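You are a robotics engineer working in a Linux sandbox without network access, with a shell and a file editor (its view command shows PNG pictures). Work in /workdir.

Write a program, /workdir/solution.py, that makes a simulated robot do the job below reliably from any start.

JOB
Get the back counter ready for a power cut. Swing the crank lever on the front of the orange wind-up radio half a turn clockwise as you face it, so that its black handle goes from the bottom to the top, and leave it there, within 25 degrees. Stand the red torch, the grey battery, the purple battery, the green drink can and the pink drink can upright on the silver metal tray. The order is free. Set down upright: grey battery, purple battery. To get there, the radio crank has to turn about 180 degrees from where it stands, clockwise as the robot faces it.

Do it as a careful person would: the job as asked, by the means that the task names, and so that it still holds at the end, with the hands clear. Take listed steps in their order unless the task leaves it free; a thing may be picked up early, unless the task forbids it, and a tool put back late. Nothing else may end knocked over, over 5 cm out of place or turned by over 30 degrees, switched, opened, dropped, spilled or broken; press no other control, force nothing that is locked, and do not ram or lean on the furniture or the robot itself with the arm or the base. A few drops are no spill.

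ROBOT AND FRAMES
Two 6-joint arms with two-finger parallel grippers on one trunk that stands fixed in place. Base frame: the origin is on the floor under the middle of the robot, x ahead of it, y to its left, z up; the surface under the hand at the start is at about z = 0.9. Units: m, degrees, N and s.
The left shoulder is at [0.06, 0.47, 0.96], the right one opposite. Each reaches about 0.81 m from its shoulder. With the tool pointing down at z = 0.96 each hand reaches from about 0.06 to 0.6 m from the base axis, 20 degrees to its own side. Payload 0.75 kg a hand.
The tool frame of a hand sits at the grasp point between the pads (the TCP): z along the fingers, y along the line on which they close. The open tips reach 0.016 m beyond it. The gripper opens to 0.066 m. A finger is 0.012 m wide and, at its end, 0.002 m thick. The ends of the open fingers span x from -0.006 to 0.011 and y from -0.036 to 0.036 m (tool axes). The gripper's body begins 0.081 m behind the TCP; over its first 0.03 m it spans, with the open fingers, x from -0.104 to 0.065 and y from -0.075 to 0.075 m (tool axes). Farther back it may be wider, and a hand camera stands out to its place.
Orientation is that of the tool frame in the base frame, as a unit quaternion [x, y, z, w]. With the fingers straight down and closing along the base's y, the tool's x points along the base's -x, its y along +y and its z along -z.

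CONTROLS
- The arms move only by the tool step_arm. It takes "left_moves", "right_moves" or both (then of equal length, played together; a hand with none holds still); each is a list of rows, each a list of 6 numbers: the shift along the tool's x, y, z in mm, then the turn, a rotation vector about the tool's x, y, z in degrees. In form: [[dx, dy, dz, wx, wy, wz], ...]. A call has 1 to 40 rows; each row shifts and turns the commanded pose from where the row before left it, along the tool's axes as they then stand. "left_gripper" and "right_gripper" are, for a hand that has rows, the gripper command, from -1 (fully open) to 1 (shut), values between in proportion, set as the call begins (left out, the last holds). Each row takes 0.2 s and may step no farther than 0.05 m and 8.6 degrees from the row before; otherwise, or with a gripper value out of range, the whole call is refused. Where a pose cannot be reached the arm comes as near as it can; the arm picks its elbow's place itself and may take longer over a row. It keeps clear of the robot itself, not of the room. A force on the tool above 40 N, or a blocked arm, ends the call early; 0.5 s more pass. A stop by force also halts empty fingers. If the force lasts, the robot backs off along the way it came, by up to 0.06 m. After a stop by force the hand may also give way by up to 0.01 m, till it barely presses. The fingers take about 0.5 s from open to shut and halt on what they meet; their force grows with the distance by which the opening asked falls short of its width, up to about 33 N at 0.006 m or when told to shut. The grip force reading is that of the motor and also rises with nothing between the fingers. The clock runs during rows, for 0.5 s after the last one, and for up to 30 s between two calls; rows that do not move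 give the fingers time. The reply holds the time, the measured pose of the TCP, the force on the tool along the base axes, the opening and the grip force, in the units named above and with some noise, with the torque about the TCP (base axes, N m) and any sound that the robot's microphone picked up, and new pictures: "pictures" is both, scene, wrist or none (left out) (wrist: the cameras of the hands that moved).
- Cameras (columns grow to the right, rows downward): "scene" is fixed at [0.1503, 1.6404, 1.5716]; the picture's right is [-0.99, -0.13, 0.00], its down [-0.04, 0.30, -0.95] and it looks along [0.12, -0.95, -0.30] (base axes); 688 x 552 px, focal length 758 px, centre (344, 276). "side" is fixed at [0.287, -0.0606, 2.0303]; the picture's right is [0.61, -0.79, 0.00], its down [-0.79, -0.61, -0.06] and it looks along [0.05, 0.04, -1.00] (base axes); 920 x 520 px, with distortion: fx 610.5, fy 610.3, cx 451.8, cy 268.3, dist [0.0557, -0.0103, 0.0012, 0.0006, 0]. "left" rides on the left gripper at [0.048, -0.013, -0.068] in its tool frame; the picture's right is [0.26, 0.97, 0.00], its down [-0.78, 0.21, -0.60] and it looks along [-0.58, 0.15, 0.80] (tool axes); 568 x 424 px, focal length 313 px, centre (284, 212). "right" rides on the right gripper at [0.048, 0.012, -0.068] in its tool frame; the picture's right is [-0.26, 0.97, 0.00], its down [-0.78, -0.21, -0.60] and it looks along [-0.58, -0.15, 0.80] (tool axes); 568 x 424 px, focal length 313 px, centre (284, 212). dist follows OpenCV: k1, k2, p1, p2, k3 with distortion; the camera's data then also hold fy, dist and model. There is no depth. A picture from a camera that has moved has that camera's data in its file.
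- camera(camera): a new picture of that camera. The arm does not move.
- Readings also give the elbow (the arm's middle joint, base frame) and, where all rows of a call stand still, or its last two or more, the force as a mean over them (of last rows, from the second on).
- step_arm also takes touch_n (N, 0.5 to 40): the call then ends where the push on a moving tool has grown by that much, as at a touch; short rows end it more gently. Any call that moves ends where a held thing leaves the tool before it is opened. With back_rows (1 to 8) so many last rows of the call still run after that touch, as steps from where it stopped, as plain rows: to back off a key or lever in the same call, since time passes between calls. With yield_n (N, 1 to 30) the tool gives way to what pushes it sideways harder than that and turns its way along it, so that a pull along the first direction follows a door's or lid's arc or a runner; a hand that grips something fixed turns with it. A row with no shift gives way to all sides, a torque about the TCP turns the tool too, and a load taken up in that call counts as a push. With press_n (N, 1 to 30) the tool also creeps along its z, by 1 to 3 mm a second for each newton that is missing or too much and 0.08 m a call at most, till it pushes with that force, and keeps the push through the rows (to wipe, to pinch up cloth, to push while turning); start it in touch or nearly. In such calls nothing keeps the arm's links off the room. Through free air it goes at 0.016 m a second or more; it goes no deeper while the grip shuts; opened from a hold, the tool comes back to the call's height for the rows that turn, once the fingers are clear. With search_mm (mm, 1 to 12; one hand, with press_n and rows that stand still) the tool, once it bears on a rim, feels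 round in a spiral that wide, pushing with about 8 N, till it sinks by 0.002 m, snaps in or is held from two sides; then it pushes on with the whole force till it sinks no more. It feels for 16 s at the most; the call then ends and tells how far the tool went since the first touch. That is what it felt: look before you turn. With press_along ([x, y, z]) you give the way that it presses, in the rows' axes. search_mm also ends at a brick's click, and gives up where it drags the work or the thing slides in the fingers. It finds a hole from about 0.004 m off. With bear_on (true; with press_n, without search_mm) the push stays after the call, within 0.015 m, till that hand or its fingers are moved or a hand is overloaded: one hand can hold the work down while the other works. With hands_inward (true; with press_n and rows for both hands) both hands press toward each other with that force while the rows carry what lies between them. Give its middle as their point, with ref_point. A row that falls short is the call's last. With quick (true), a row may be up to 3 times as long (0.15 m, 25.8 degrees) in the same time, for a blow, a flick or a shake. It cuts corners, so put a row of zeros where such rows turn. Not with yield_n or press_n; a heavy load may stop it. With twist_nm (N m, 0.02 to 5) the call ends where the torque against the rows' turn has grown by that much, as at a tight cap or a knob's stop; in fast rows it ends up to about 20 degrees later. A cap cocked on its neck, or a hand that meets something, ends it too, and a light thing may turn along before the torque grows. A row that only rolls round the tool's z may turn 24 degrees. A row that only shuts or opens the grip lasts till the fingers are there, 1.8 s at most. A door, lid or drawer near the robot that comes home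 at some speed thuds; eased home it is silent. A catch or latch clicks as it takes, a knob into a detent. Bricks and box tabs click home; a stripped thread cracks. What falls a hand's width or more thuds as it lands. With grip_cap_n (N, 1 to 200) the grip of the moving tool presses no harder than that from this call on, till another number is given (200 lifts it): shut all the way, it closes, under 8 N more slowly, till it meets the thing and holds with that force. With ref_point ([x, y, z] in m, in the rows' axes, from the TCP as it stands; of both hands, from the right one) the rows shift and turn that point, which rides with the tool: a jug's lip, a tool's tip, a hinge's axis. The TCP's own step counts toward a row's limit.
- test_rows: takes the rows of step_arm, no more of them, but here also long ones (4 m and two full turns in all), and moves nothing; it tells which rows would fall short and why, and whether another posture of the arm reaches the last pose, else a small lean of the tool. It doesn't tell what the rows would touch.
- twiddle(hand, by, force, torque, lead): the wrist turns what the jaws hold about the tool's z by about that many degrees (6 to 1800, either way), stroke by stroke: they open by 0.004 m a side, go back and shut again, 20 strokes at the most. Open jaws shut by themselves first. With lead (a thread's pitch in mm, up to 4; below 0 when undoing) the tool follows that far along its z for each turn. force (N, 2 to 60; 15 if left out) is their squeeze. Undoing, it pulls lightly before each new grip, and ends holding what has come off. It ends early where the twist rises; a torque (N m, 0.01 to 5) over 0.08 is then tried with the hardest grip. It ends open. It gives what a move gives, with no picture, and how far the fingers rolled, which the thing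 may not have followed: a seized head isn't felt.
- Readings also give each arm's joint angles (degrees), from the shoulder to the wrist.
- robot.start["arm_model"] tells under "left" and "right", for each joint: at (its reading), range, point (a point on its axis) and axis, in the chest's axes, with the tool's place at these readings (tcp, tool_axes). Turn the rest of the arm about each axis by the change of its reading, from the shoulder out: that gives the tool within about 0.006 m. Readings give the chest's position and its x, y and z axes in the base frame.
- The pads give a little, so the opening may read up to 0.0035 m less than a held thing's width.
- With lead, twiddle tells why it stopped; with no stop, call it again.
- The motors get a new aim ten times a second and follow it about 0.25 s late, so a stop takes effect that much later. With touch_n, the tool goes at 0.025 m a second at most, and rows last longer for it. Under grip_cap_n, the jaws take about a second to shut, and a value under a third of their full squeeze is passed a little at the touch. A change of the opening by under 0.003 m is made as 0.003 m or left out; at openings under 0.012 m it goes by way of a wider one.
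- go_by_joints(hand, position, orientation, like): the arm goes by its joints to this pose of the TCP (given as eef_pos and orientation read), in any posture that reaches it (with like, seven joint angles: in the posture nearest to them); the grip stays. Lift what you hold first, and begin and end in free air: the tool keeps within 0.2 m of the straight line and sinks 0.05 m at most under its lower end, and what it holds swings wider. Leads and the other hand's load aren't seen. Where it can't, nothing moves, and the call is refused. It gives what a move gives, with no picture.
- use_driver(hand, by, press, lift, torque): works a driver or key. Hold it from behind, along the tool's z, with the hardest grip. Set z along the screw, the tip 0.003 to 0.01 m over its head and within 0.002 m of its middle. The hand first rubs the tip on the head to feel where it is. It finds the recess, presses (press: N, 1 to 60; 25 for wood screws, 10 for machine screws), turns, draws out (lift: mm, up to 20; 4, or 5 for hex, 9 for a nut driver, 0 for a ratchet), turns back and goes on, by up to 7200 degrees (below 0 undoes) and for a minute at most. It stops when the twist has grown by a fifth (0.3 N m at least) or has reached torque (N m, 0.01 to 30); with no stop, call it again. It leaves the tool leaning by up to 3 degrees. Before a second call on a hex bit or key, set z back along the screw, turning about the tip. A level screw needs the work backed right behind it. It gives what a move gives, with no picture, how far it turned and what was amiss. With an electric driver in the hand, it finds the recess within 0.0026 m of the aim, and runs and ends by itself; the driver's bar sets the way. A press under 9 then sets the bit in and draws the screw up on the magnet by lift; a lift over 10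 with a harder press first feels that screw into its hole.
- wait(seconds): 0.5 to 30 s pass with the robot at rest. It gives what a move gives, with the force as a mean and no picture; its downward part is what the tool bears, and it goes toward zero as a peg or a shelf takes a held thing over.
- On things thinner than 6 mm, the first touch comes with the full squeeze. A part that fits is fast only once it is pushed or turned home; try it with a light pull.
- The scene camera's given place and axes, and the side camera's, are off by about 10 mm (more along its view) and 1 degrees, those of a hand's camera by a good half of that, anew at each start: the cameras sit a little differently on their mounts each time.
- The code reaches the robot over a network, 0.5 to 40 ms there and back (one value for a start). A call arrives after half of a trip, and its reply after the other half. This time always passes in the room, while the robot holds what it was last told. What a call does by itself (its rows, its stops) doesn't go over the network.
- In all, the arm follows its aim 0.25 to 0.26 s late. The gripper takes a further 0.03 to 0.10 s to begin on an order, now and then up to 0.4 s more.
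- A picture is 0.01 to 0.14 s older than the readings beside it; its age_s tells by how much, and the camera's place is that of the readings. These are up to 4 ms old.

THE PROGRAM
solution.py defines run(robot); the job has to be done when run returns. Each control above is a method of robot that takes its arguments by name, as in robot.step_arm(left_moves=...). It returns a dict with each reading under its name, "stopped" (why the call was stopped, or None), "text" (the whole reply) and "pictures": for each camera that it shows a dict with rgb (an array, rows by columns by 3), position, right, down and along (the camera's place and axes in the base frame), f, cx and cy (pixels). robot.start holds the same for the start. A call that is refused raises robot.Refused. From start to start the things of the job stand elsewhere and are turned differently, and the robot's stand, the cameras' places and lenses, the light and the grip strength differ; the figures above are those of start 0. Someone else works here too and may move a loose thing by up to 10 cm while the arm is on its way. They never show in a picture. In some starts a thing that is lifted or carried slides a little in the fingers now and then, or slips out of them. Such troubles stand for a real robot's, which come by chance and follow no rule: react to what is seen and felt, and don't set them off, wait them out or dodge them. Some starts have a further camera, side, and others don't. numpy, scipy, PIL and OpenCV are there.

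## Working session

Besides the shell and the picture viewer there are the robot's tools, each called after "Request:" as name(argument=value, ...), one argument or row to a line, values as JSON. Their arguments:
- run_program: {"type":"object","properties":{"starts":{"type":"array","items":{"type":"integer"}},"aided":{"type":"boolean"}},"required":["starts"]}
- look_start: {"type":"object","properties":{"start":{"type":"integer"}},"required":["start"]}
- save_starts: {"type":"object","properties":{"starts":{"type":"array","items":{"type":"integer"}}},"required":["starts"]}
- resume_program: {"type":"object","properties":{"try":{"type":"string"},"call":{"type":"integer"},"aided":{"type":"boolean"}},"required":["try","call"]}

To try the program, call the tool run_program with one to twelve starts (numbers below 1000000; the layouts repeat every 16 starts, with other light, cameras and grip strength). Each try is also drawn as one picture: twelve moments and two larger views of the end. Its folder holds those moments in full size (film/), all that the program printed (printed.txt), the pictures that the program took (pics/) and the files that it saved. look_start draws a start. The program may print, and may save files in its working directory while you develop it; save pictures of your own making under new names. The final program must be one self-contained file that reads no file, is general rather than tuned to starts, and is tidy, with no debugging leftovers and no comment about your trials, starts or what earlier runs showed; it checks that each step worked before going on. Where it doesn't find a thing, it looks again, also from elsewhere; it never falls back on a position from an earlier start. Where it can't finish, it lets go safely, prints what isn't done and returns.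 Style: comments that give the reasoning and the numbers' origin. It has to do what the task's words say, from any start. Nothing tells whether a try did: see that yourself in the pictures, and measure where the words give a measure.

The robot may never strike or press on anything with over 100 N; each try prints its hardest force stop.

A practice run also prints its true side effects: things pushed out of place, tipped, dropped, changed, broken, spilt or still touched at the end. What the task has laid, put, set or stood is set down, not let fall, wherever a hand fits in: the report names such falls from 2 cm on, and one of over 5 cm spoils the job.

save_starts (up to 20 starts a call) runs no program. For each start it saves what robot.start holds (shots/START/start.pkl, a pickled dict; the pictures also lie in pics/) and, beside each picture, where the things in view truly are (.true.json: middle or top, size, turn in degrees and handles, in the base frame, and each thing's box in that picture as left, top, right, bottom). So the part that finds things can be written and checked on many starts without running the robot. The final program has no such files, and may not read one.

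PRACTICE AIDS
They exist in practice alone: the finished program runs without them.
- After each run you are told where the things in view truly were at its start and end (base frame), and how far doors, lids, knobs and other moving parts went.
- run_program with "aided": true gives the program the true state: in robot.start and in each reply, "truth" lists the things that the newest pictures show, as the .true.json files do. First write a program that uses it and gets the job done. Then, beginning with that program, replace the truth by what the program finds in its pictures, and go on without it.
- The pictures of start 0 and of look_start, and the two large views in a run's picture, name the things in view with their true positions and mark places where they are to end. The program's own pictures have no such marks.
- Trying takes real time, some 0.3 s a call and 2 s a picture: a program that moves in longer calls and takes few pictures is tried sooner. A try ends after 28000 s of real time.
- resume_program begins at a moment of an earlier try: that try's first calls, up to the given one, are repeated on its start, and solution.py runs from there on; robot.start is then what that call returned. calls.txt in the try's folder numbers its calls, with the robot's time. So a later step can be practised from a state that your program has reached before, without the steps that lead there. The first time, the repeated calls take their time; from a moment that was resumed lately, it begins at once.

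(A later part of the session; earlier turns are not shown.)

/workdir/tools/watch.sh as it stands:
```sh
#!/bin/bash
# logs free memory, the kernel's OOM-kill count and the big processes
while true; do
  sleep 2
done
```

View /workdir/view/a.png

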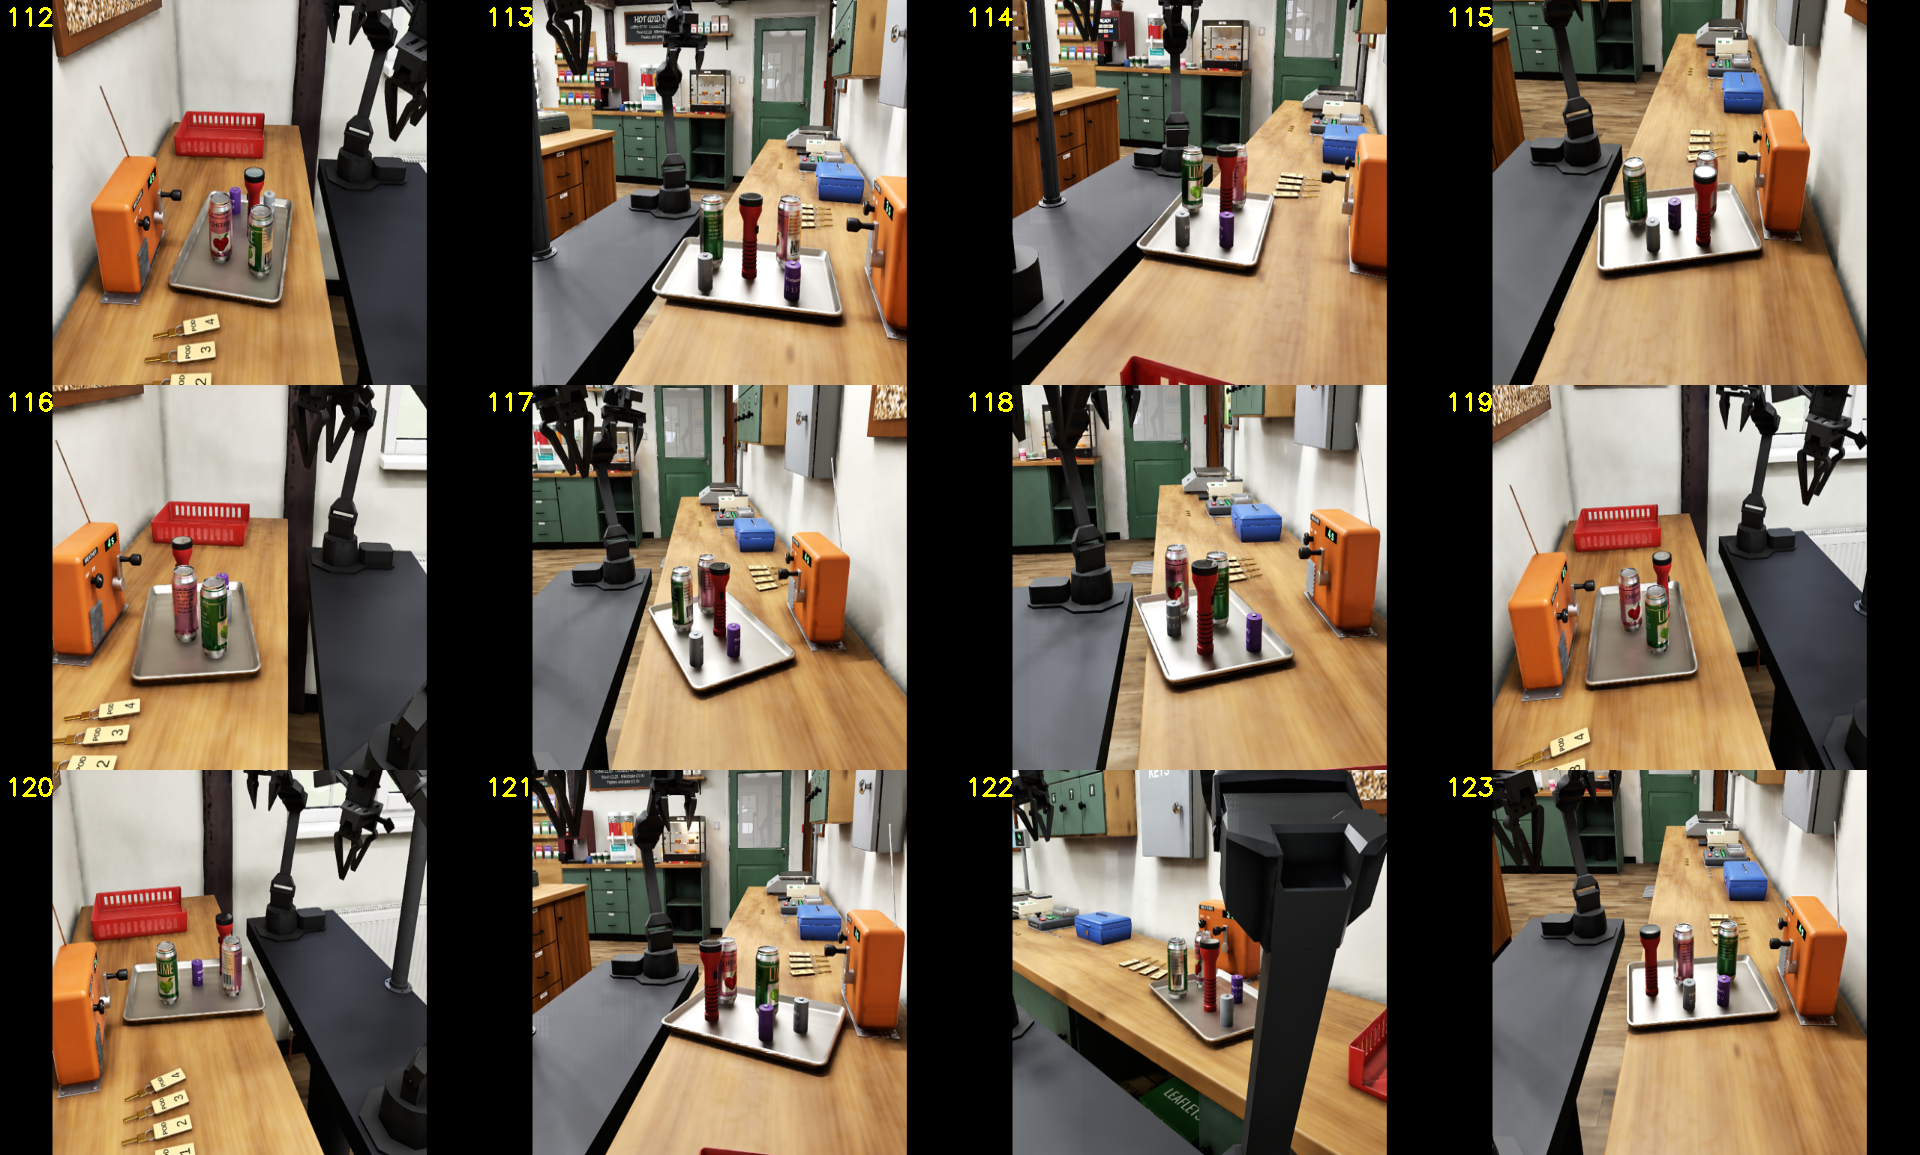

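View /workdir/view/p117.png

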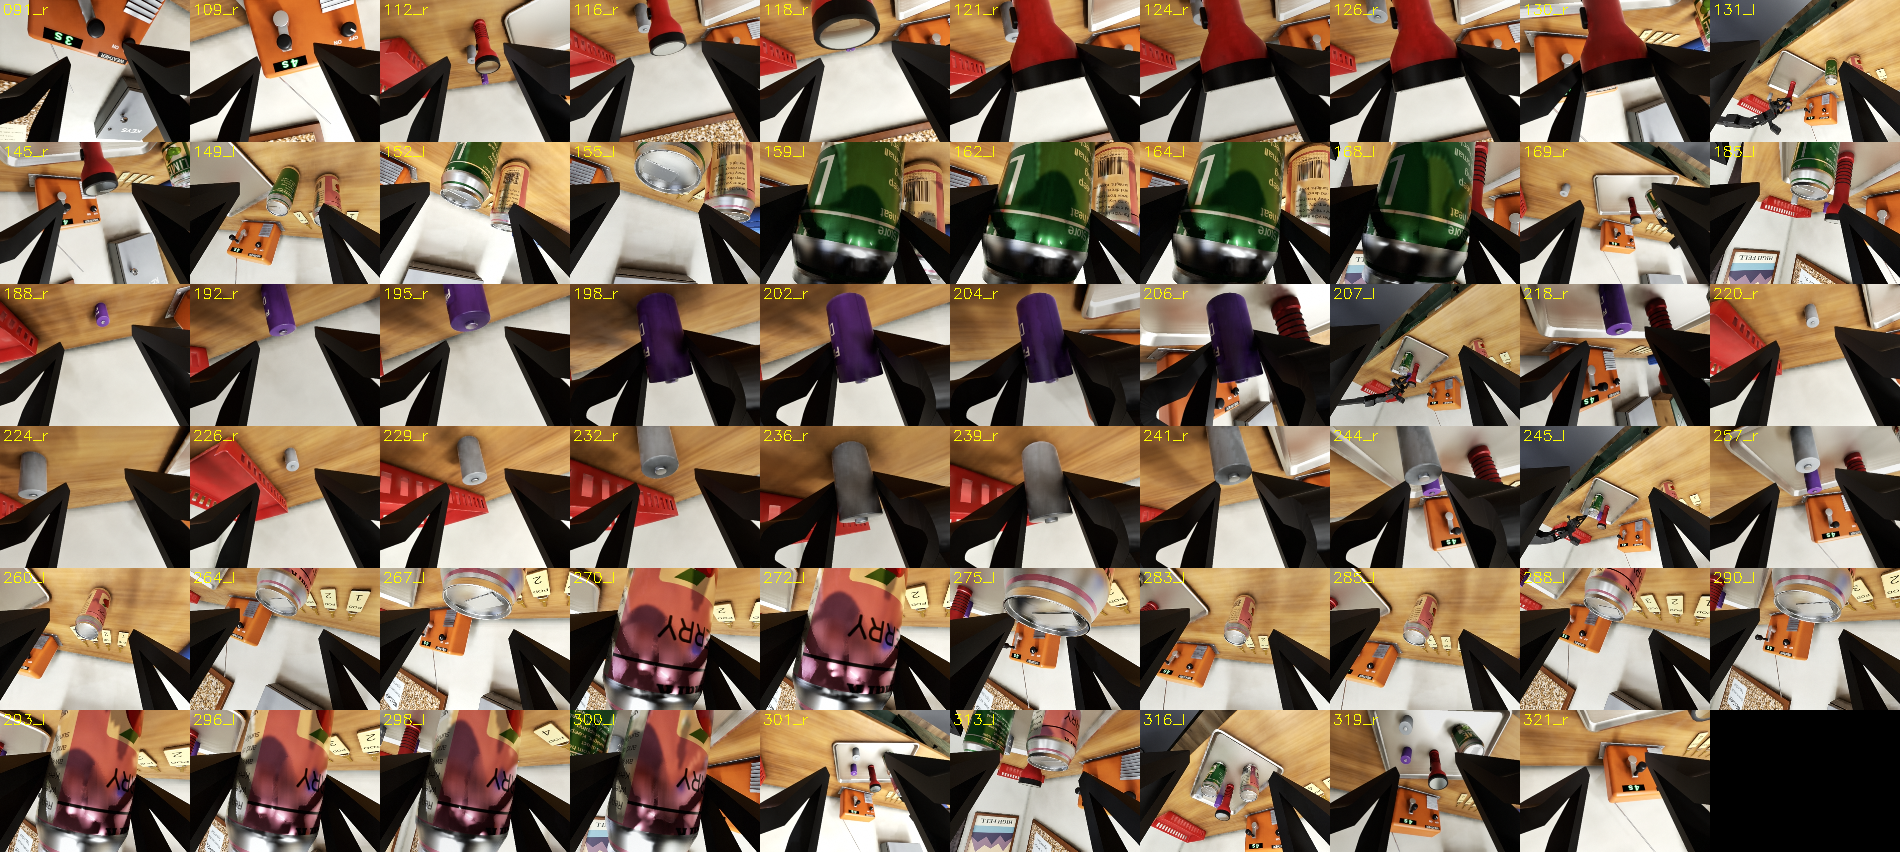

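View /workdir/view/p119.png

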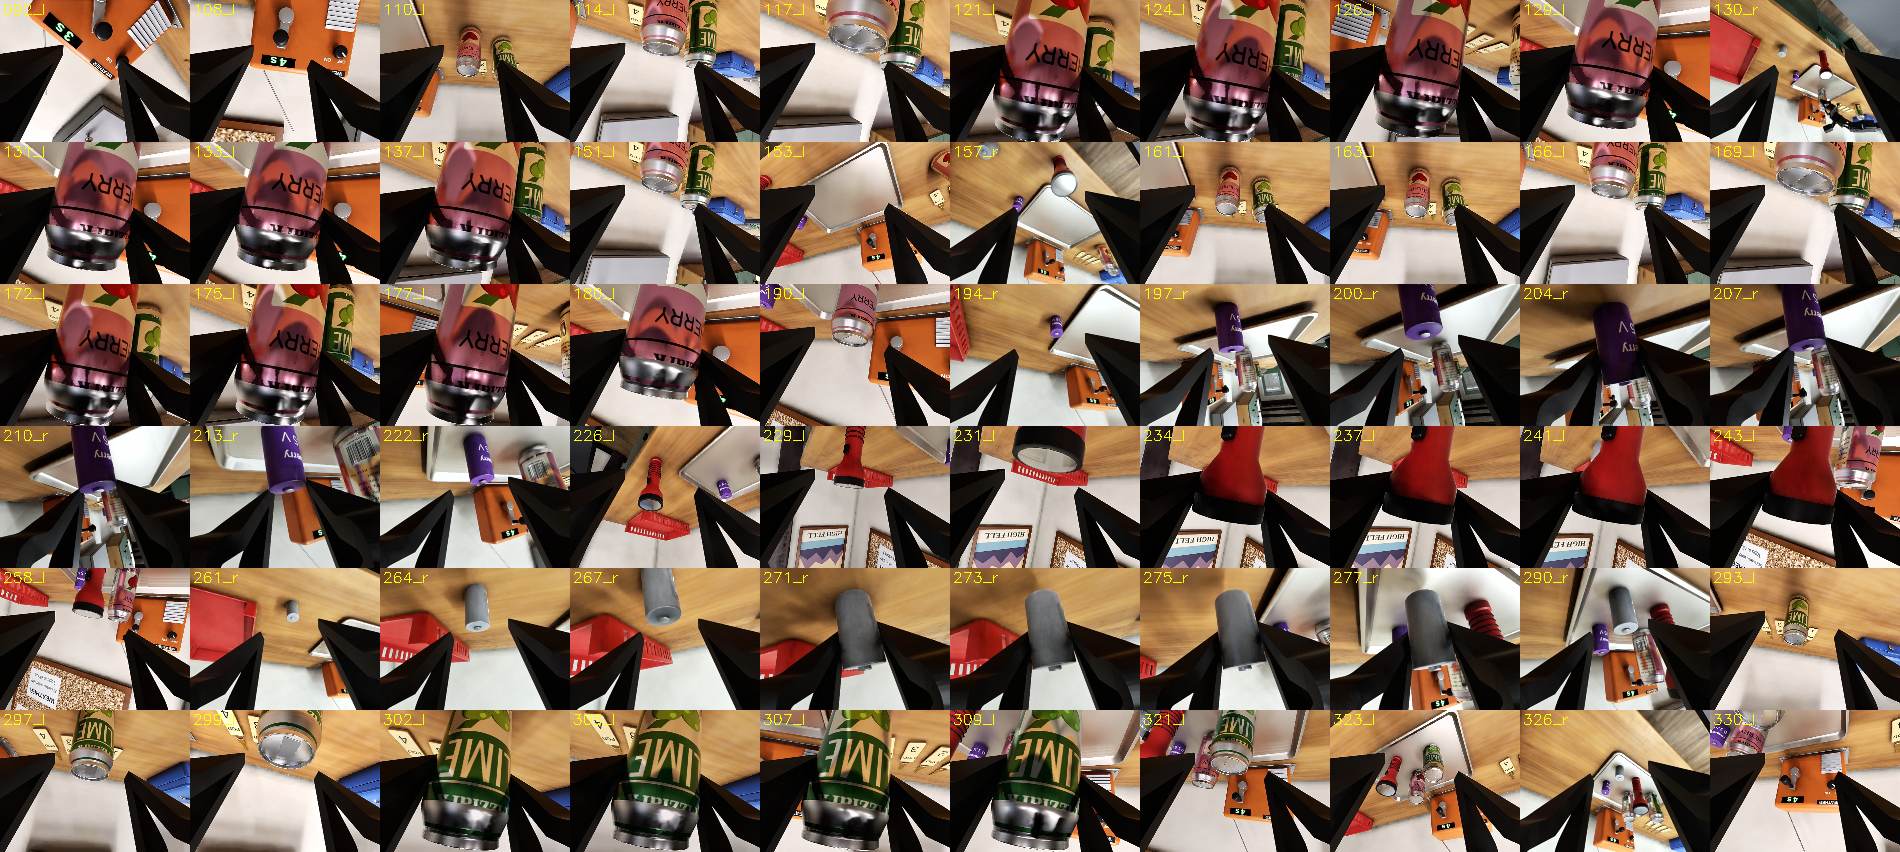

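Request:
run_program(
  starts=[124,125,126,127,129,130,133,135,138,139,141,143],
)

```text
start 124: the program ran to its end; ended at 564 s after 251 calls; force stops 0; side effects: none; picture: runs/032_start124/film.png
truly, at the start (base frame, m): radio crank middle [0.657, 0.14, 0.961], turned to 0.0 degrees (shut 0.0, open 360.0); torch battery middle [0.31, -0.302, 0.93], turned 109.0 degrees; baking tray middle [0.487, 0.164, 0.909], turned -178.0 degrees; torch middle [0.361, -0.21, 0.975], turned 24.0 degrees; torch battery middle [0.627, -0.199, 0.93], turned 52.0 degrees; drink can middle [0.319, 0.419, 0.967], turned 1.0 degrees; drink can middle [0.457, 0.412, 0.967], turned -74.0 degrees; wind-up radio power switch middle [0.67, 0.25, 1.035], turned to 0.0 degrees (shut 0.0, open 90.0); pod key middle [0.609, 0.43, 0.904], turned -72.0 degrees
truly, at the end (base frame, m): radio crank middle [0.657, 0.139, 1.009], turned to 183.0 degrees (shut 0.0, open 360.0); torch battery middle [0.381, 0.104, 0.934], turned 163.0 degrees; baking tray middle [0.487, 0.164, 0.909], turned -178.0 degrees; torch middle [0.477, 0.106, 0.979], turned 7.0 degrees; torch battery middle [0.349, 0.168, 0.934], turned 91.0 degrees; drink can middle [0.443, 0.201, 0.971], turned -23.0 degrees; drink can middle [0.567, 0.208, 0.971], turned -136.0 degrees
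truly, parts that move: radio crank turns from 0 (shut) to 360 (open) degrees: 0 at the start, 0 to 183 on the way, 183 at the end; wind-up radio power switch turns from 0 (shut) to 90 (open) degrees: 0 at the start, 0 to 0 on the way, 0 at the end
Done: the crank is at the top and the things are on the tray.

start 125: the program ran to its end; ended at 556 s after 244 calls; force stops 0; side effects: none; picture: runs/032_start125/film.png
truly, at the start (base frame, m): radio crank middle [0.707, 0.09, 0.961], turned to 0.0 degrees (shut 0.0, open 360.0); torch battery middle [0.55, -0.272, 0.93], turned -109.0 degrees; baking tray middle [0.486, 0.162, 0.909], turned 19.0 degrees; torch middle [0.511, -0.193, 0.975], turned -20.0 degrees; torch battery middle [0.59, -0.151, 0.93], turned -27.0 degrees; drink can middle [0.358, 0.552, 0.967], turned 108.0 degrees; drink can middle [0.414, 0.413, 0.967], turned -176.0 degrees; wind-up radio power switch middle [0.72, 0.2, 1.035], turned to 0.0 degrees (shut 0.0, open 90.0); pod key middle [0.615, 0.448, 0.904], turned -72.0 degrees
truly, at the end (base frame, m): radio crank middle [0.707, 0.088, 1.009], turned to 184.0 degrees (shut 0.0, open 360.0); torch battery middle [0.404, 0.054, 0.934], turned -72.0 degrees; baking tray middle [0.486, 0.162, 0.909], turned 19.0 degrees; torch middle [0.367, 0.131, 0.979], turned -31.0 degrees; torch battery middle [0.497, 0.084, 0.934], turned 26.0 degrees; drink can middle [0.479, 0.203, 0.971], turned 30.0 degrees; drink can middle [0.586, 0.169, 0.971], turned 135.0 degrees
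truly, parts that move: radio crank turns from 0 (shut) to 360 (open) degrees: 0 at the start, 0 to 184 on the way, 184 at the end; wind-up radio power switch turns from 0 (shut) to 90 (open) degrees: 0 at the start, 0 to 0 on the way, 0 at the end
Done: the crank is at the top and the things are on the tray.

start 126: the program ran to its end; ended at 566 s after 259 calls; force stops 0; side effects: none; picture: runs/032_start126/film.png
truly, at the start (base frame, m): radio crank middle [0.657, 0.14, 0.961], turned to 0.0 degrees (shut 0.0, open 360.0); torch battery middle [0.566, -0.308, 0.93], turned 165.0 degrees; baking tray middle [0.44, 0.099, 0.909], turned 149.0 degrees; torch middle [0.411, -0.17, 0.975], turned -66.0 degrees; torch battery middle [0.483, -0.176, 0.93], turned 82.0 degrees; drink can middle [0.37, 0.519, 0.967], turned -3.0 degrees; drink can middle [0.547, 0.45, 0.967], turned 97.0 degrees; wind-up radio power switch middle [0.67, 0.25, 1.035], turned to 0.0 degrees (shut 0.0, open 90.0)
truly, at the end (base frame, m): radio crank middle [0.657, 0.14, 1.009], turned to 180.5 degrees (shut 0.0, open 360.0); torch battery middle [0.489, 0.007, 0.934], turned -85.0 degrees; baking tray middle [0.44, 0.099, 0.909], turned 149.0 degrees; torch middle [0.328, 0.087, 0.979], turned -41.0 degrees; torch battery middle [0.408, 0.046, 0.934], turned 94.0 degrees; drink can middle [0.39, 0.173, 0.971], turned -54.0 degrees; drink can middle [0.505, 0.112, 0.971], turned 60.0 degrees
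truly, parts that move: radio crank turns from 0 (shut) to 360 (open) degrees: 0 at the start, 0 to 180.5 on the way, 180.5 at the end; wind-up radio power switch turns from 0 (shut) to 90 (open) degrees: 0 at the start, 0 to 0 on the way, 0 at the end; pod key cabinet door turns from 0 (shut) to 105 (open) degrees: 0 at the start, 0 to 0 on the way, 0 at the end
Setback (purple battery): the purple battery isn't in the fingers
Done: the crank is at the top and the things are on the tray.

start 127: the program ran to its end; ended at 539 s after 250 calls; force stops 0; side effects: none; picture: runs/032_start127/film.png
truly, at the start (base frame, m): radio crank middle [0.707, -0.16, 0.961], turned to 0.0 degrees (shut 0.0, open 360.0); torch battery middle [0.517, -0.389, 0.93], turned -53.0 degrees; baking tray middle [0.477, -0.062, 0.909], turned -12.0 degrees; torch middle [0.419, -0.373, 0.975], turned 103.0 degrees; torch battery middle [0.624, -0.378, 0.93], turned -148.0 degrees; drink can middle [0.474, 0.19, 0.967], turned 5.0 degrees; drink can middle [0.447, 0.311, 0.967], turned -8.0 degrees; pod key middle [0.615, 0.266, 0.904], turned -72.0 degrees; wind-up radio power switch middle [0.72, -0.05, 1.035], turned to 0.0 degrees (shut 0.0, open 90.0)
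truly, at the end (base frame, m): radio crank middle [0.707, -0.161, 1.009], turned to 183.4 degrees (shut 0.0, open 360.0); torch battery middle [0.592, -0.099, 0.934], turned 1.0 degrees; baking tray middle [0.477, -0.062, 0.909], turned -12.0 degrees; torch middle [0.37, -0.081, 0.979], turned 140.0 degrees; torch battery middle [0.517, -0.148, 0.934], turned -106.0 degrees; drink can middle [0.508, -0.034, 0.971], turned -72.0 degrees; drink can middle [0.402, 0.023, 0.971], turned -56.0 degrees
truly, parts that move: radio crank turns from 0 (shut) to 360 (open) degrees: 0 at the start, -1 to 183.4 on the way, 183.4 at the end; wind-up radio power switch turns from 0 (shut) to 90 (open) degrees: 0 at the start, 0 to 0 on the way, 0 at the end; petty cash box lid turns from 0 (shut) to 105 (open) degrees: -0 at the start, -0 to -0 on the way, -0 at the end
Done: the crank is at the top and the things are on the tray.

start 129: the program ran to its end; ended at 844 s after 347 calls; force stops 0; side effects: none; picture: runs/032_start129/film.png
truly, at the start (base frame, m): radio crank middle [0.708, -0.16, 0.961], turned to 0.0 degrees (shut 0.0, open 360.0); torch battery middle [0.499, -0.315, 0.93], turned 85.0 degrees; baking tray middle [0.462, -0.105, 0.909], turned 3.0 degrees; torch middle [0.362, -0.361, 0.975], turned 51.0 degrees; torch battery middle [0.56, -0.293, 0.93], turned -6.0 degrees; drink can middle [0.393, 0.206, 0.967], turned -157.0 degrees; drink can middle [0.559, 0.103, 0.967], turned -95.0 degrees; pod key middle [0.615, 0.237, 0.904], turned -72.0 degrees; pod key middle [0.615, 0.294, 0.904], turned -78.0 degrees; wind-up radio power switch middle [0.72, -0.05, 1.035], turned to 0.0 degrees (shut 0.0, open 90.0)
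truly, at the end (base frame, m): radio crank middle [0.708, -0.16, 1.009], turned to 180.0 degrees (shut 0.0, open 360.0); torch battery middle [0.377, -0.178, 0.934], turned 137.0 degrees; baking tray middle [0.462, -0.105, 0.909], turned 3.0 degrees; torch middle [0.463, -0.106, 0.979], turned 74.0 degrees; torch battery middle [0.564, -0.162, 0.934], turned 35.0 degrees; drink can middle [0.367, -0.079, 0.971], turned 166.0 degrees; drink can middle [0.551, -0.031, 0.971], turned -88.0 degrees
truly, parts that move: radio crank turns from 0 (shut) to 360 (open) degrees: 0 at the start, 0 to 180 on the way, 180 at the end; wind-up radio power switch turns from 0 (shut) to 90 (open) degrees: 0 at the start, 0 to 0 on the way, 0 at the end; pod key cabinet door turns from 0 (shut) to 105 (open) degrees: 0 at the start, 0 to 0 on the way, 0 at the end
Setback (grey battery): the grey battery doesn't show where it was
Setback (grey battery): the grey battery doesn't show where it was
Setback (grey battery): the grey battery doesn't show where it was
Setback (grey battery): the grey battery doesn't show where it was
Setback (grey battery): the grey battery doesn't show where it was
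Setback (grey battery): the grey battery doesn't show where it was
Not done: grey battery

start 130: the program ran to its end; ended at 559 s after 251 calls; force stops 0; side effects: none; picture: runs/032_start130/film.png
truly, at the start (base frame, m): radio crank middle [0.707, -0.16, 0.961], turned to 0.0 degrees (shut 0.0, open 360.0); torch battery middle [0.519, -0.614, 0.93], turned -22.0 degrees; baking tray middle [0.408, -0.135, 0.909], turned -87.0 degrees; torch middle [0.41, -0.465, 0.975], turned -179.0 degrees; torch battery middle [0.596, -0.366, 0.93], turned -98.0 degrees; drink can middle [0.389, 0.263, 0.967], turned 38.0 degrees; drink can middle [0.363, 0.148, 0.967], turned 133.0 degrees; pod key middle [0.586, 0.3, 0.904], turned -90.0 degrees; pod key middle [0.586, 0.243, 0.904], turned -84.0 degrees
truly, at the end (base frame, m): radio crank middle [0.707, -0.164, 1.008], turned to 190.8 degrees (shut 0.0, open 360.0); torch battery middle [0.419, -0.26, 0.934], turned 119.0 degrees; baking tray middle [0.408, -0.135, 0.909], turned -87.0 degrees; torch middle [0.422, -0.108, 0.979], turned -134.0 degrees; torch battery middle [0.356, -0.195, 0.934], turned -50.0 degrees; drink can middle [0.425, -0.004, 0.971], turned 3.0 degrees; drink can middle [0.322, -0.071, 0.971], turned 72.0 degrees
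truly, parts that move: radio crank turns from 0 (shut) to 360 (open) degrees: 0 at the start, 0 to 190.8 on the way, 190.8 at the end; wind-up radio power switch turns from 0 (shut) to 90 (open) degrees: 0 at the start, 0 to 0 on the way, 0 at the end
Done: the crank is at the top and the things are on the tray.

start 133: the program ran to its end; ended at 541 s after 255 calls; force stops 0; side effects: none; picture: runs/032_start133/film.png
truly, at the start (base frame, m): radio crank middle [0.657, -0.11, 0.961], turned to 0.0 degrees (shut 0.0, open 360.0); torch battery middle [0.504, -0.434, 0.93], turned 68.0 degrees; baking tray middle [0.443, -0.106, 0.909], turned -68.0 degrees; torch middle [0.416, -0.398, 0.975], turned -16.0 degrees; torch battery middle [0.688, -0.394, 0.93], turned -2.0 degrees; drink can middle [0.445, 0.176, 0.967], turned -4.0 degrees; drink can middle [0.482, 0.272, 0.967], turned -169.0 degrees; wind-up radio power switch middle [0.67, 0.0, 1.035], turned to 0.0 degrees (shut 0.0, open 90.0); pod key middle [0.674, 0.18, 0.904], turned -72.0 degrees
truly, at the end (base frame, m): radio crank middle [0.657, -0.111, 1.009], turned to 183.0 degrees (shut 0.0, open 360.0); torch battery middle [0.39, -0.219, 0.934], turned 67.0 degrees; baking tray middle [0.443, -0.106, 0.909], turned -68.0 degrees; torch middle [0.424, -0.113, 0.979], turned 15.0 degrees; torch battery middle [0.488, -0.195, 0.934], turned 66.0 degrees; drink can middle [0.35, -0.038, 0.971], turned -75.0 degrees; drink can middle [0.434, 0.022, 0.971], turned 145.0 degrees
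truly, parts that move: radio crank turns from 0 (shut) to 360 (open) degrees: 0 at the start, 0 to 183 on the way, 183 at the end; wind-up radio power switch turns from 0 (shut) to 90 (open) degrees: 0 at the start, 0 to 0 on the way, 0 at the end; petty cash box lid turns from 0 (shut) to 105 (open) degrees: -0 at the start, -0 to -0 on the way, -0 at the end; pod key cabinet door turns from 0 (shut) to 105 (open) degrees: 0 at the start, 0 to 0 on the way, 0 at the end
The red torch has slid 6 mm in the fingers.
The purple battery has slid 21 mm in the fingers.
The pink can has slid 39 mm in the fingers.
Done: the crank is at the top and the things are on the tray.

start 135: the program ran to its end; ended at 569 s after 260 calls; force stops 0; side effects: none; picture: runs/032_start135/film.png
truly, at the start (base frame, m): radio crank middle [0.707, 0.14, 0.961], turned to 0.0 degrees (shut 0.0, open 360.0); torch battery middle [0.442, -0.279, 0.93], turned 131.0 degrees; baking tray middle [0.554, 0.101, 0.909], turned 91.0 degrees; torch middle [0.354, -0.107, 0.975], turned -111.0 degrees; torch battery middle [0.554, -0.133, 0.93], turned -88.0 degrees; drink can middle [0.572, 0.522, 0.967], turned -87.0 degrees; drink can middle [0.551, 0.427, 0.967], turned -86.0 degrees; wind-up radio power switch middle [0.72, 0.25, 1.035], turned to 0.0 degrees (shut 0.0, open 90.0)
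truly, at the end (base frame, m): radio crank middle [0.707, 0.137, 1.008], turned to 187.2 degrees (shut 0.0, open 360.0); torch battery middle [0.499, -0.024, 0.934], turned 164.0 degrees; baking tray middle [0.554, 0.101, 0.909], turned 91.0 degrees; torch middle [0.531, 0.068, 0.979], turned -72.0 degrees; torch battery middle [0.591, -0.023, 0.934], turned -137.0 degrees; drink can middle [0.487, 0.197, 0.971], turned -127.0 degrees; drink can middle [0.586, 0.165, 0.971], turned -159.0 degrees
truly, parts that move: radio crank turns from 0 (shut) to 360 (open) degrees: 0 at the start, -0.4 to 187.2 on the way, 187.2 at the end; wind-up radio power switch turns from 0 (shut) to 90 (open) degrees: 0 at the start, 0 to 0 on the way, 0 at the end; pod key cabinet door turns from 0 (shut) to 105 (open) degrees: 0 at the start, 0 to 0 on the way, 0 at the end; petty cash box lid turns from 0 (shut) to 105 (open) degrees: -0 at the start, -0 to -0 on the way, -0 at the end
Done: the crank is at the top and the things are on the tray.

start 138: the program ran to its end; ended at 557 s after 246 calls; force stops 0; side effects: none; picture: runs/032_start138/film.png
truly, at the start (base frame, m): radio crank middle [0.657, 0.09, 0.961], turned to 0.0 degrees (shut 0.0, open 360.0); torch battery middle [0.333, -0.348, 0.93], turned 74.0 degrees; baking tray middle [0.506, -0.01, 0.909], turned -107.0 degrees; torch middle [0.409, -0.344, 0.975], turned 66.0 degrees; torch battery middle [0.479, -0.378, 0.93], turned -158.0 degrees; drink can middle [0.314, 0.366, 0.967], turned -167.0 degrees; drink can middle [0.452, 0.281, 0.967], turned -90.0 degrees; pod key middle [0.565, 0.284, 0.904], turned -72.0 degrees; pod key middle [0.566, 0.34, 0.904], turned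 -78.0 degrees; wind-up radio power switch middle [0.67, 0.2, 1.035], turned to 0.0 degrees (shut 0.0, open 90.0); pod key middle [0.566, 0.397, 0.904], turned -84.0 degrees
truly, at the end (base frame, m): radio crank middle [0.657, 0.087, 1.008], turned to 187.3 degrees (shut 0.0, open 360.0); torch battery middle [0.403, -0.103, 0.934], turned 95.0 degrees; baking tray middle [0.506, -0.01, 0.909], turned -107.0 degrees; torch middle [0.461, -0.028, 0.979], turned 92.0 degrees; torch battery middle [0.549, -0.061, 0.934], turned -41.0 degrees; drink can middle [0.461, 0.098, 0.971], turned -174.0 degrees; drink can middle [0.565, 0.099, 0.971], turned -132.0 degrees
truly, parts that move: radio crank turns from 0 (shut) to 360 (open) degrees: 0 at the start, 0 to 187.3 on the way, 187.3 at the end; wind-up radio power switch turns from 0 (shut) to 90 (open) degrees: 0 at the start, 0 to 0 on the way, 0 at the end
Done: the crank is at the top and the things are on the tray.

start 139: the program ran to its end; ended at 554 s after 242 calls; force stops 0; side effects: none; picture: runs/032_start139/film.png
truly, at the start (base frame, m): radio crank middle [0.707, -0.06, 0.961], turned to 0.0 degrees (shut 0.0, open 360.0); torch battery middle [0.504, -0.425, 0.93], turned -14.0 degrees; baking tray middle [0.481, -0.014, 0.909], turned 8.0 degrees; torch middle [0.474, -0.337, 0.975], turned -178.0 degrees; torch battery middle [0.547, -0.265, 0.93], turned -126.0 degrees; drink can middle [0.361, 0.348, 0.967], turned 121.0 degrees; drink can middle [0.393, 0.243, 0.967], turned 161.0 degrees; pod key middle [0.615, 0.265, 0.904], turned -72.0 degrees; wind-up radio power switch middle [0.72, 0.05, 1.035], turned to 0.0 degrees (shut 0.0, open 90.0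)
truly, at the end (base frame, m): radio crank middle [0.707, -0.062, 1.009], turned to 183.8 degrees (shut 0.0, open 360.0); torch battery middle [0.458, -0.077, 0.934], turned 68.0 degrees; baking tray middle [0.481, -0.014, 0.909], turned 8.0 degrees; torch middle [0.356, -0.027, 0.979], turned -139.0 degrees; torch battery middle [0.548, -0.061, 0.934], turned -65.0 degrees; drink can middle [0.57, 0.042, 0.971], turned 131.0 degrees; drink can middle [0.443, 0.025, 0.971], turned 159.0 degrees
truly, parts that move: radio crank turns from 0 (shut) to 360 (open) degrees: 0 at the start, 0 to 183.8 on the way, 183.8 at the end; wind-up radio power switch turns from 0 (shut) to 90 (open) degrees: 0 at the start, 0 to 0 on the way, 0 at the end; pod key cabinet door turns from 0 (shut) to 105 (open) degrees: 0 at the start, 0 to 0 on the way, 0 at the end; petty cash box lid turns from 0 (shut) to 105 (open) degrees: -0 at the start, -0 to -0 on the way, -0 at the end
The green can has slid 4 mm in the fingers.
Done: the crank is at the top and the things are on the tray.

start 141: the program ran to its end; ended at 589 s after 256 calls; force stops 0; side effects: none; picture: runs/032_start141/film.png
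truly, at the start (base frame, m): radio crank middle [0.707, 0.09, 0.961], turned to 0.0 degrees (shut 0.0, open 360.0); torch battery middle [0.55, -0.272, 0.93], turned -109.0 degrees; baking tray middle [0.486, 0.162, 0.909], turned 19.0 degrees; torch middle [0.511, -0.193, 0.975], turned -20.0 degrees; torch battery middle [0.59, -0.151, 0.93], turned -27.0 degrees; drink can middle [0.358, 0.552, 0.967], turned 108.0 degrees; drink can middle [0.414, 0.413, 0.967], turned -176.0 degrees; wind-up radio power switch middle [0.72, 0.2, 1.035], turned to 0.0 degrees (shut 0.0, open 90.0)
truly, at the end (base frame, m): radio crank middle [0.707, 0.09, 1.009], turned to 180.0 degrees (shut 0.0, open 360.0); torch battery middle [0.397, 0.052, 0.934], turned -73.0 degrees; baking tray middle [0.481, 0.17, 0.909], turned 21.0 degrees; torch middle [0.367, 0.142, 0.979], turned 28.0 degrees; torch battery middle [0.486, 0.082, 0.934], turned 27.0 degrees; drink can middle [0.472, 0.203, 0.971], turned 26.0 degrees; drink can middle [0.579, 0.163, 0.971], turned 132.0 degrees
truly, parts that move: radio crank turns from 0 (shut) to 360 (open) degrees: 0 at the start, 0 to 180 on the way, 180 at the end; wind-up radio power switch turns from 0 (shut) to 90 (open) degrees: 0 at the start, 0 to 0 on the way, 0 at the end
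Setback (red torch): the red torch doesn't show where it was
The grey battery has slid 4 mm in the fingers.
Done: the crank is at the top and the things are on the tray.

start 143: the program ran to its end; ended at 539 s after 249 calls; force stops 0; side effects: none; picture: runs/032_start143/film.png
truly, at the start (base frame, m): radio crank middle [0.707, -0.16, 0.961], turned to 0.0 degrees (shut 0.0, open 360.0); torch battery middle [0.517, -0.389, 0.93], turned -53.0 degrees; baking tray middle [0.477, -0.062, 0.909], turned -12.0 degrees; torch middle [0.419, -0.373, 0.975], turned 103.0 degrees; torch battery middle [0.624, -0.378, 0.93], turned -148.0 degrees; drink can middle [0.474, 0.19, 0.967], turned 5.0 degrees; drink can middle [0.447, 0.311, 0.967], turned -8.0 degrees; pod key middle [0.616, 0.436, 0.904], turned -90.0 degrees; pod key middle [0.616, 0.379, 0.904], turned -84.0 degrees; pod key middle [0.616, 0.322, 0.904], turned -78.0 degrees; pod key middle [0.615, 0.266, 0.904], turned -72.0 degrees; petty cash box lid middle [0.723, 0.62, 0.976], turned to -0.0 degrees (shut 0.0, open 105.0); petty cash box middle [0.725, 0.62, 0.926], turned -90.0 degrees
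truly, at the end (base frame, m): radio crank middle [0.707, -0.161, 1.009], turned to 181.5 degrees (shut 0.0, open 360.0); torch battery middle [0.594, -0.088, 0.934], turned 1.0 degrees; baking tray middle [0.477, -0.062, 0.909], turned -12.0 degrees; torch middle [0.376, -0.078, 0.979], turned 139.0 degrees; torch battery middle [0.526, -0.14, 0.934], turned -107.0 degrees; drink can middle [0.509, -0.03, 0.971], turned -71.0 degrees; drink can middle [0.402, 0.022, 0.971], turned -55.0 degrees
truly, parts that move: radio crank turns from 0 (shut) to 360 (open) degrees: 0 at the start, 0 to 181.5 on the way, 181.5 at the end; petty cash box lid turns from 0 (shut) to 105 (open) degrees: -0 at the start, -0 to -0 on the way, -0 at the end; wind-up radio power switch turns from 0 (shut) to 90 (open) degrees: 0 at the start, 0 to 0 on the way, 0 at the end
Done: the crank is at the top and the things are on the tray.
```

```bash
cd /workdir && ls runs | tail -30 && ls runs/032_start129 runs/032_start129/pics | head -100 && cat runs/032_start129/printed.txt && wc -l src/* solution.py && pgrep -af watch.sh
```

```text
030_start106
030_start107
030_start108
030_start109
030_start110
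030_start111
031_start112
031_start113
031_start114
031_start115
031_start116
031_start117
031_start118
031_start119
031_start120
031_start121
031_start122
031_start123
032_start124
032_start125
032_start126
032_start127
032_start129
032_start130
032_start133
032_start135
032_start138
032_start139
032_start141
032_start143
runs/032_start129:
calls.txt
film
film.png
pics
printed.txt
solution.py

runs/032_start129/pics:
000_left.json
000_left.png
000_right.json
000_right.png
000_scene.json
000_scene.png
000_side.json
000_side.png
001_left.json
001_left.png
002_left.json
002_left.png
004_left.json
004_left.png
005_right.json
005_right.png
007_right.json
007_right.png
008_right.json
008_right.png
013_left.json
013_left.png
017_right.json
017_right.png
020_right.json
020_right.png
024_right.json
024_right.png
027_right.json
027_right.png
049_right.json
049_right.png
051_right.json
051_right.png
068_right.json
068_right.png
070_right.json
070_right.png
093_right.json
093_right.png
095_right.json
095_right.png
110_right.json
110_right.png
113_right.json
113_right.png
116_right.json
116_right.png
119_right.json
119_right.png
122_right.json
122_right.png
124_right.json
124_right.png
126_right.json
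126_right.png
129_right.json
129_right.png
130_left.json
130_left.png
143_right.json
143_right.png
146_right.json
146_right.png
149_right.json
149_right.png
151_right.json
151_right.png
155_right.json
155_right.png
157_right.json
157_right.png
159_right.json
159_right.png
162_right.json
162_right.png
163_left.json
163_left.png
174_right.json
174_right.png
177_right.json
177_right.png
180_right.json
180_right.png
182_right.json
182_right.png
185_right.json
185_right.png
189_right.json
189_right.png
191_right.json
Setback (grey battery): the grey battery doesn't show where it was
Setback (grey battery): the grey battery doesn't show where it was
Setback (grey battery): the grey battery doesn't show where it was
Setback (grey battery): the grey battery doesn't show where it was
Setback (grey battery): the grey battery doesn't show where it was
Setback (grey battery): the grey battery doesn't show where it was
Not done: grey battery
    13 src/00_head.py
   107 src/10_geom.py
   178 src/20_view.py
   259 src/30_solids.py
   156 src/40_fixtures.py
   151 src/50_reach.py
   157 src/60_scene.py
   262 src/70_plan.py
   167 src/80_arm.py
   474 src/90_job.py
  1924 solution.py
  3848 total
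5517 /bin/bash tools/watch.sh
```

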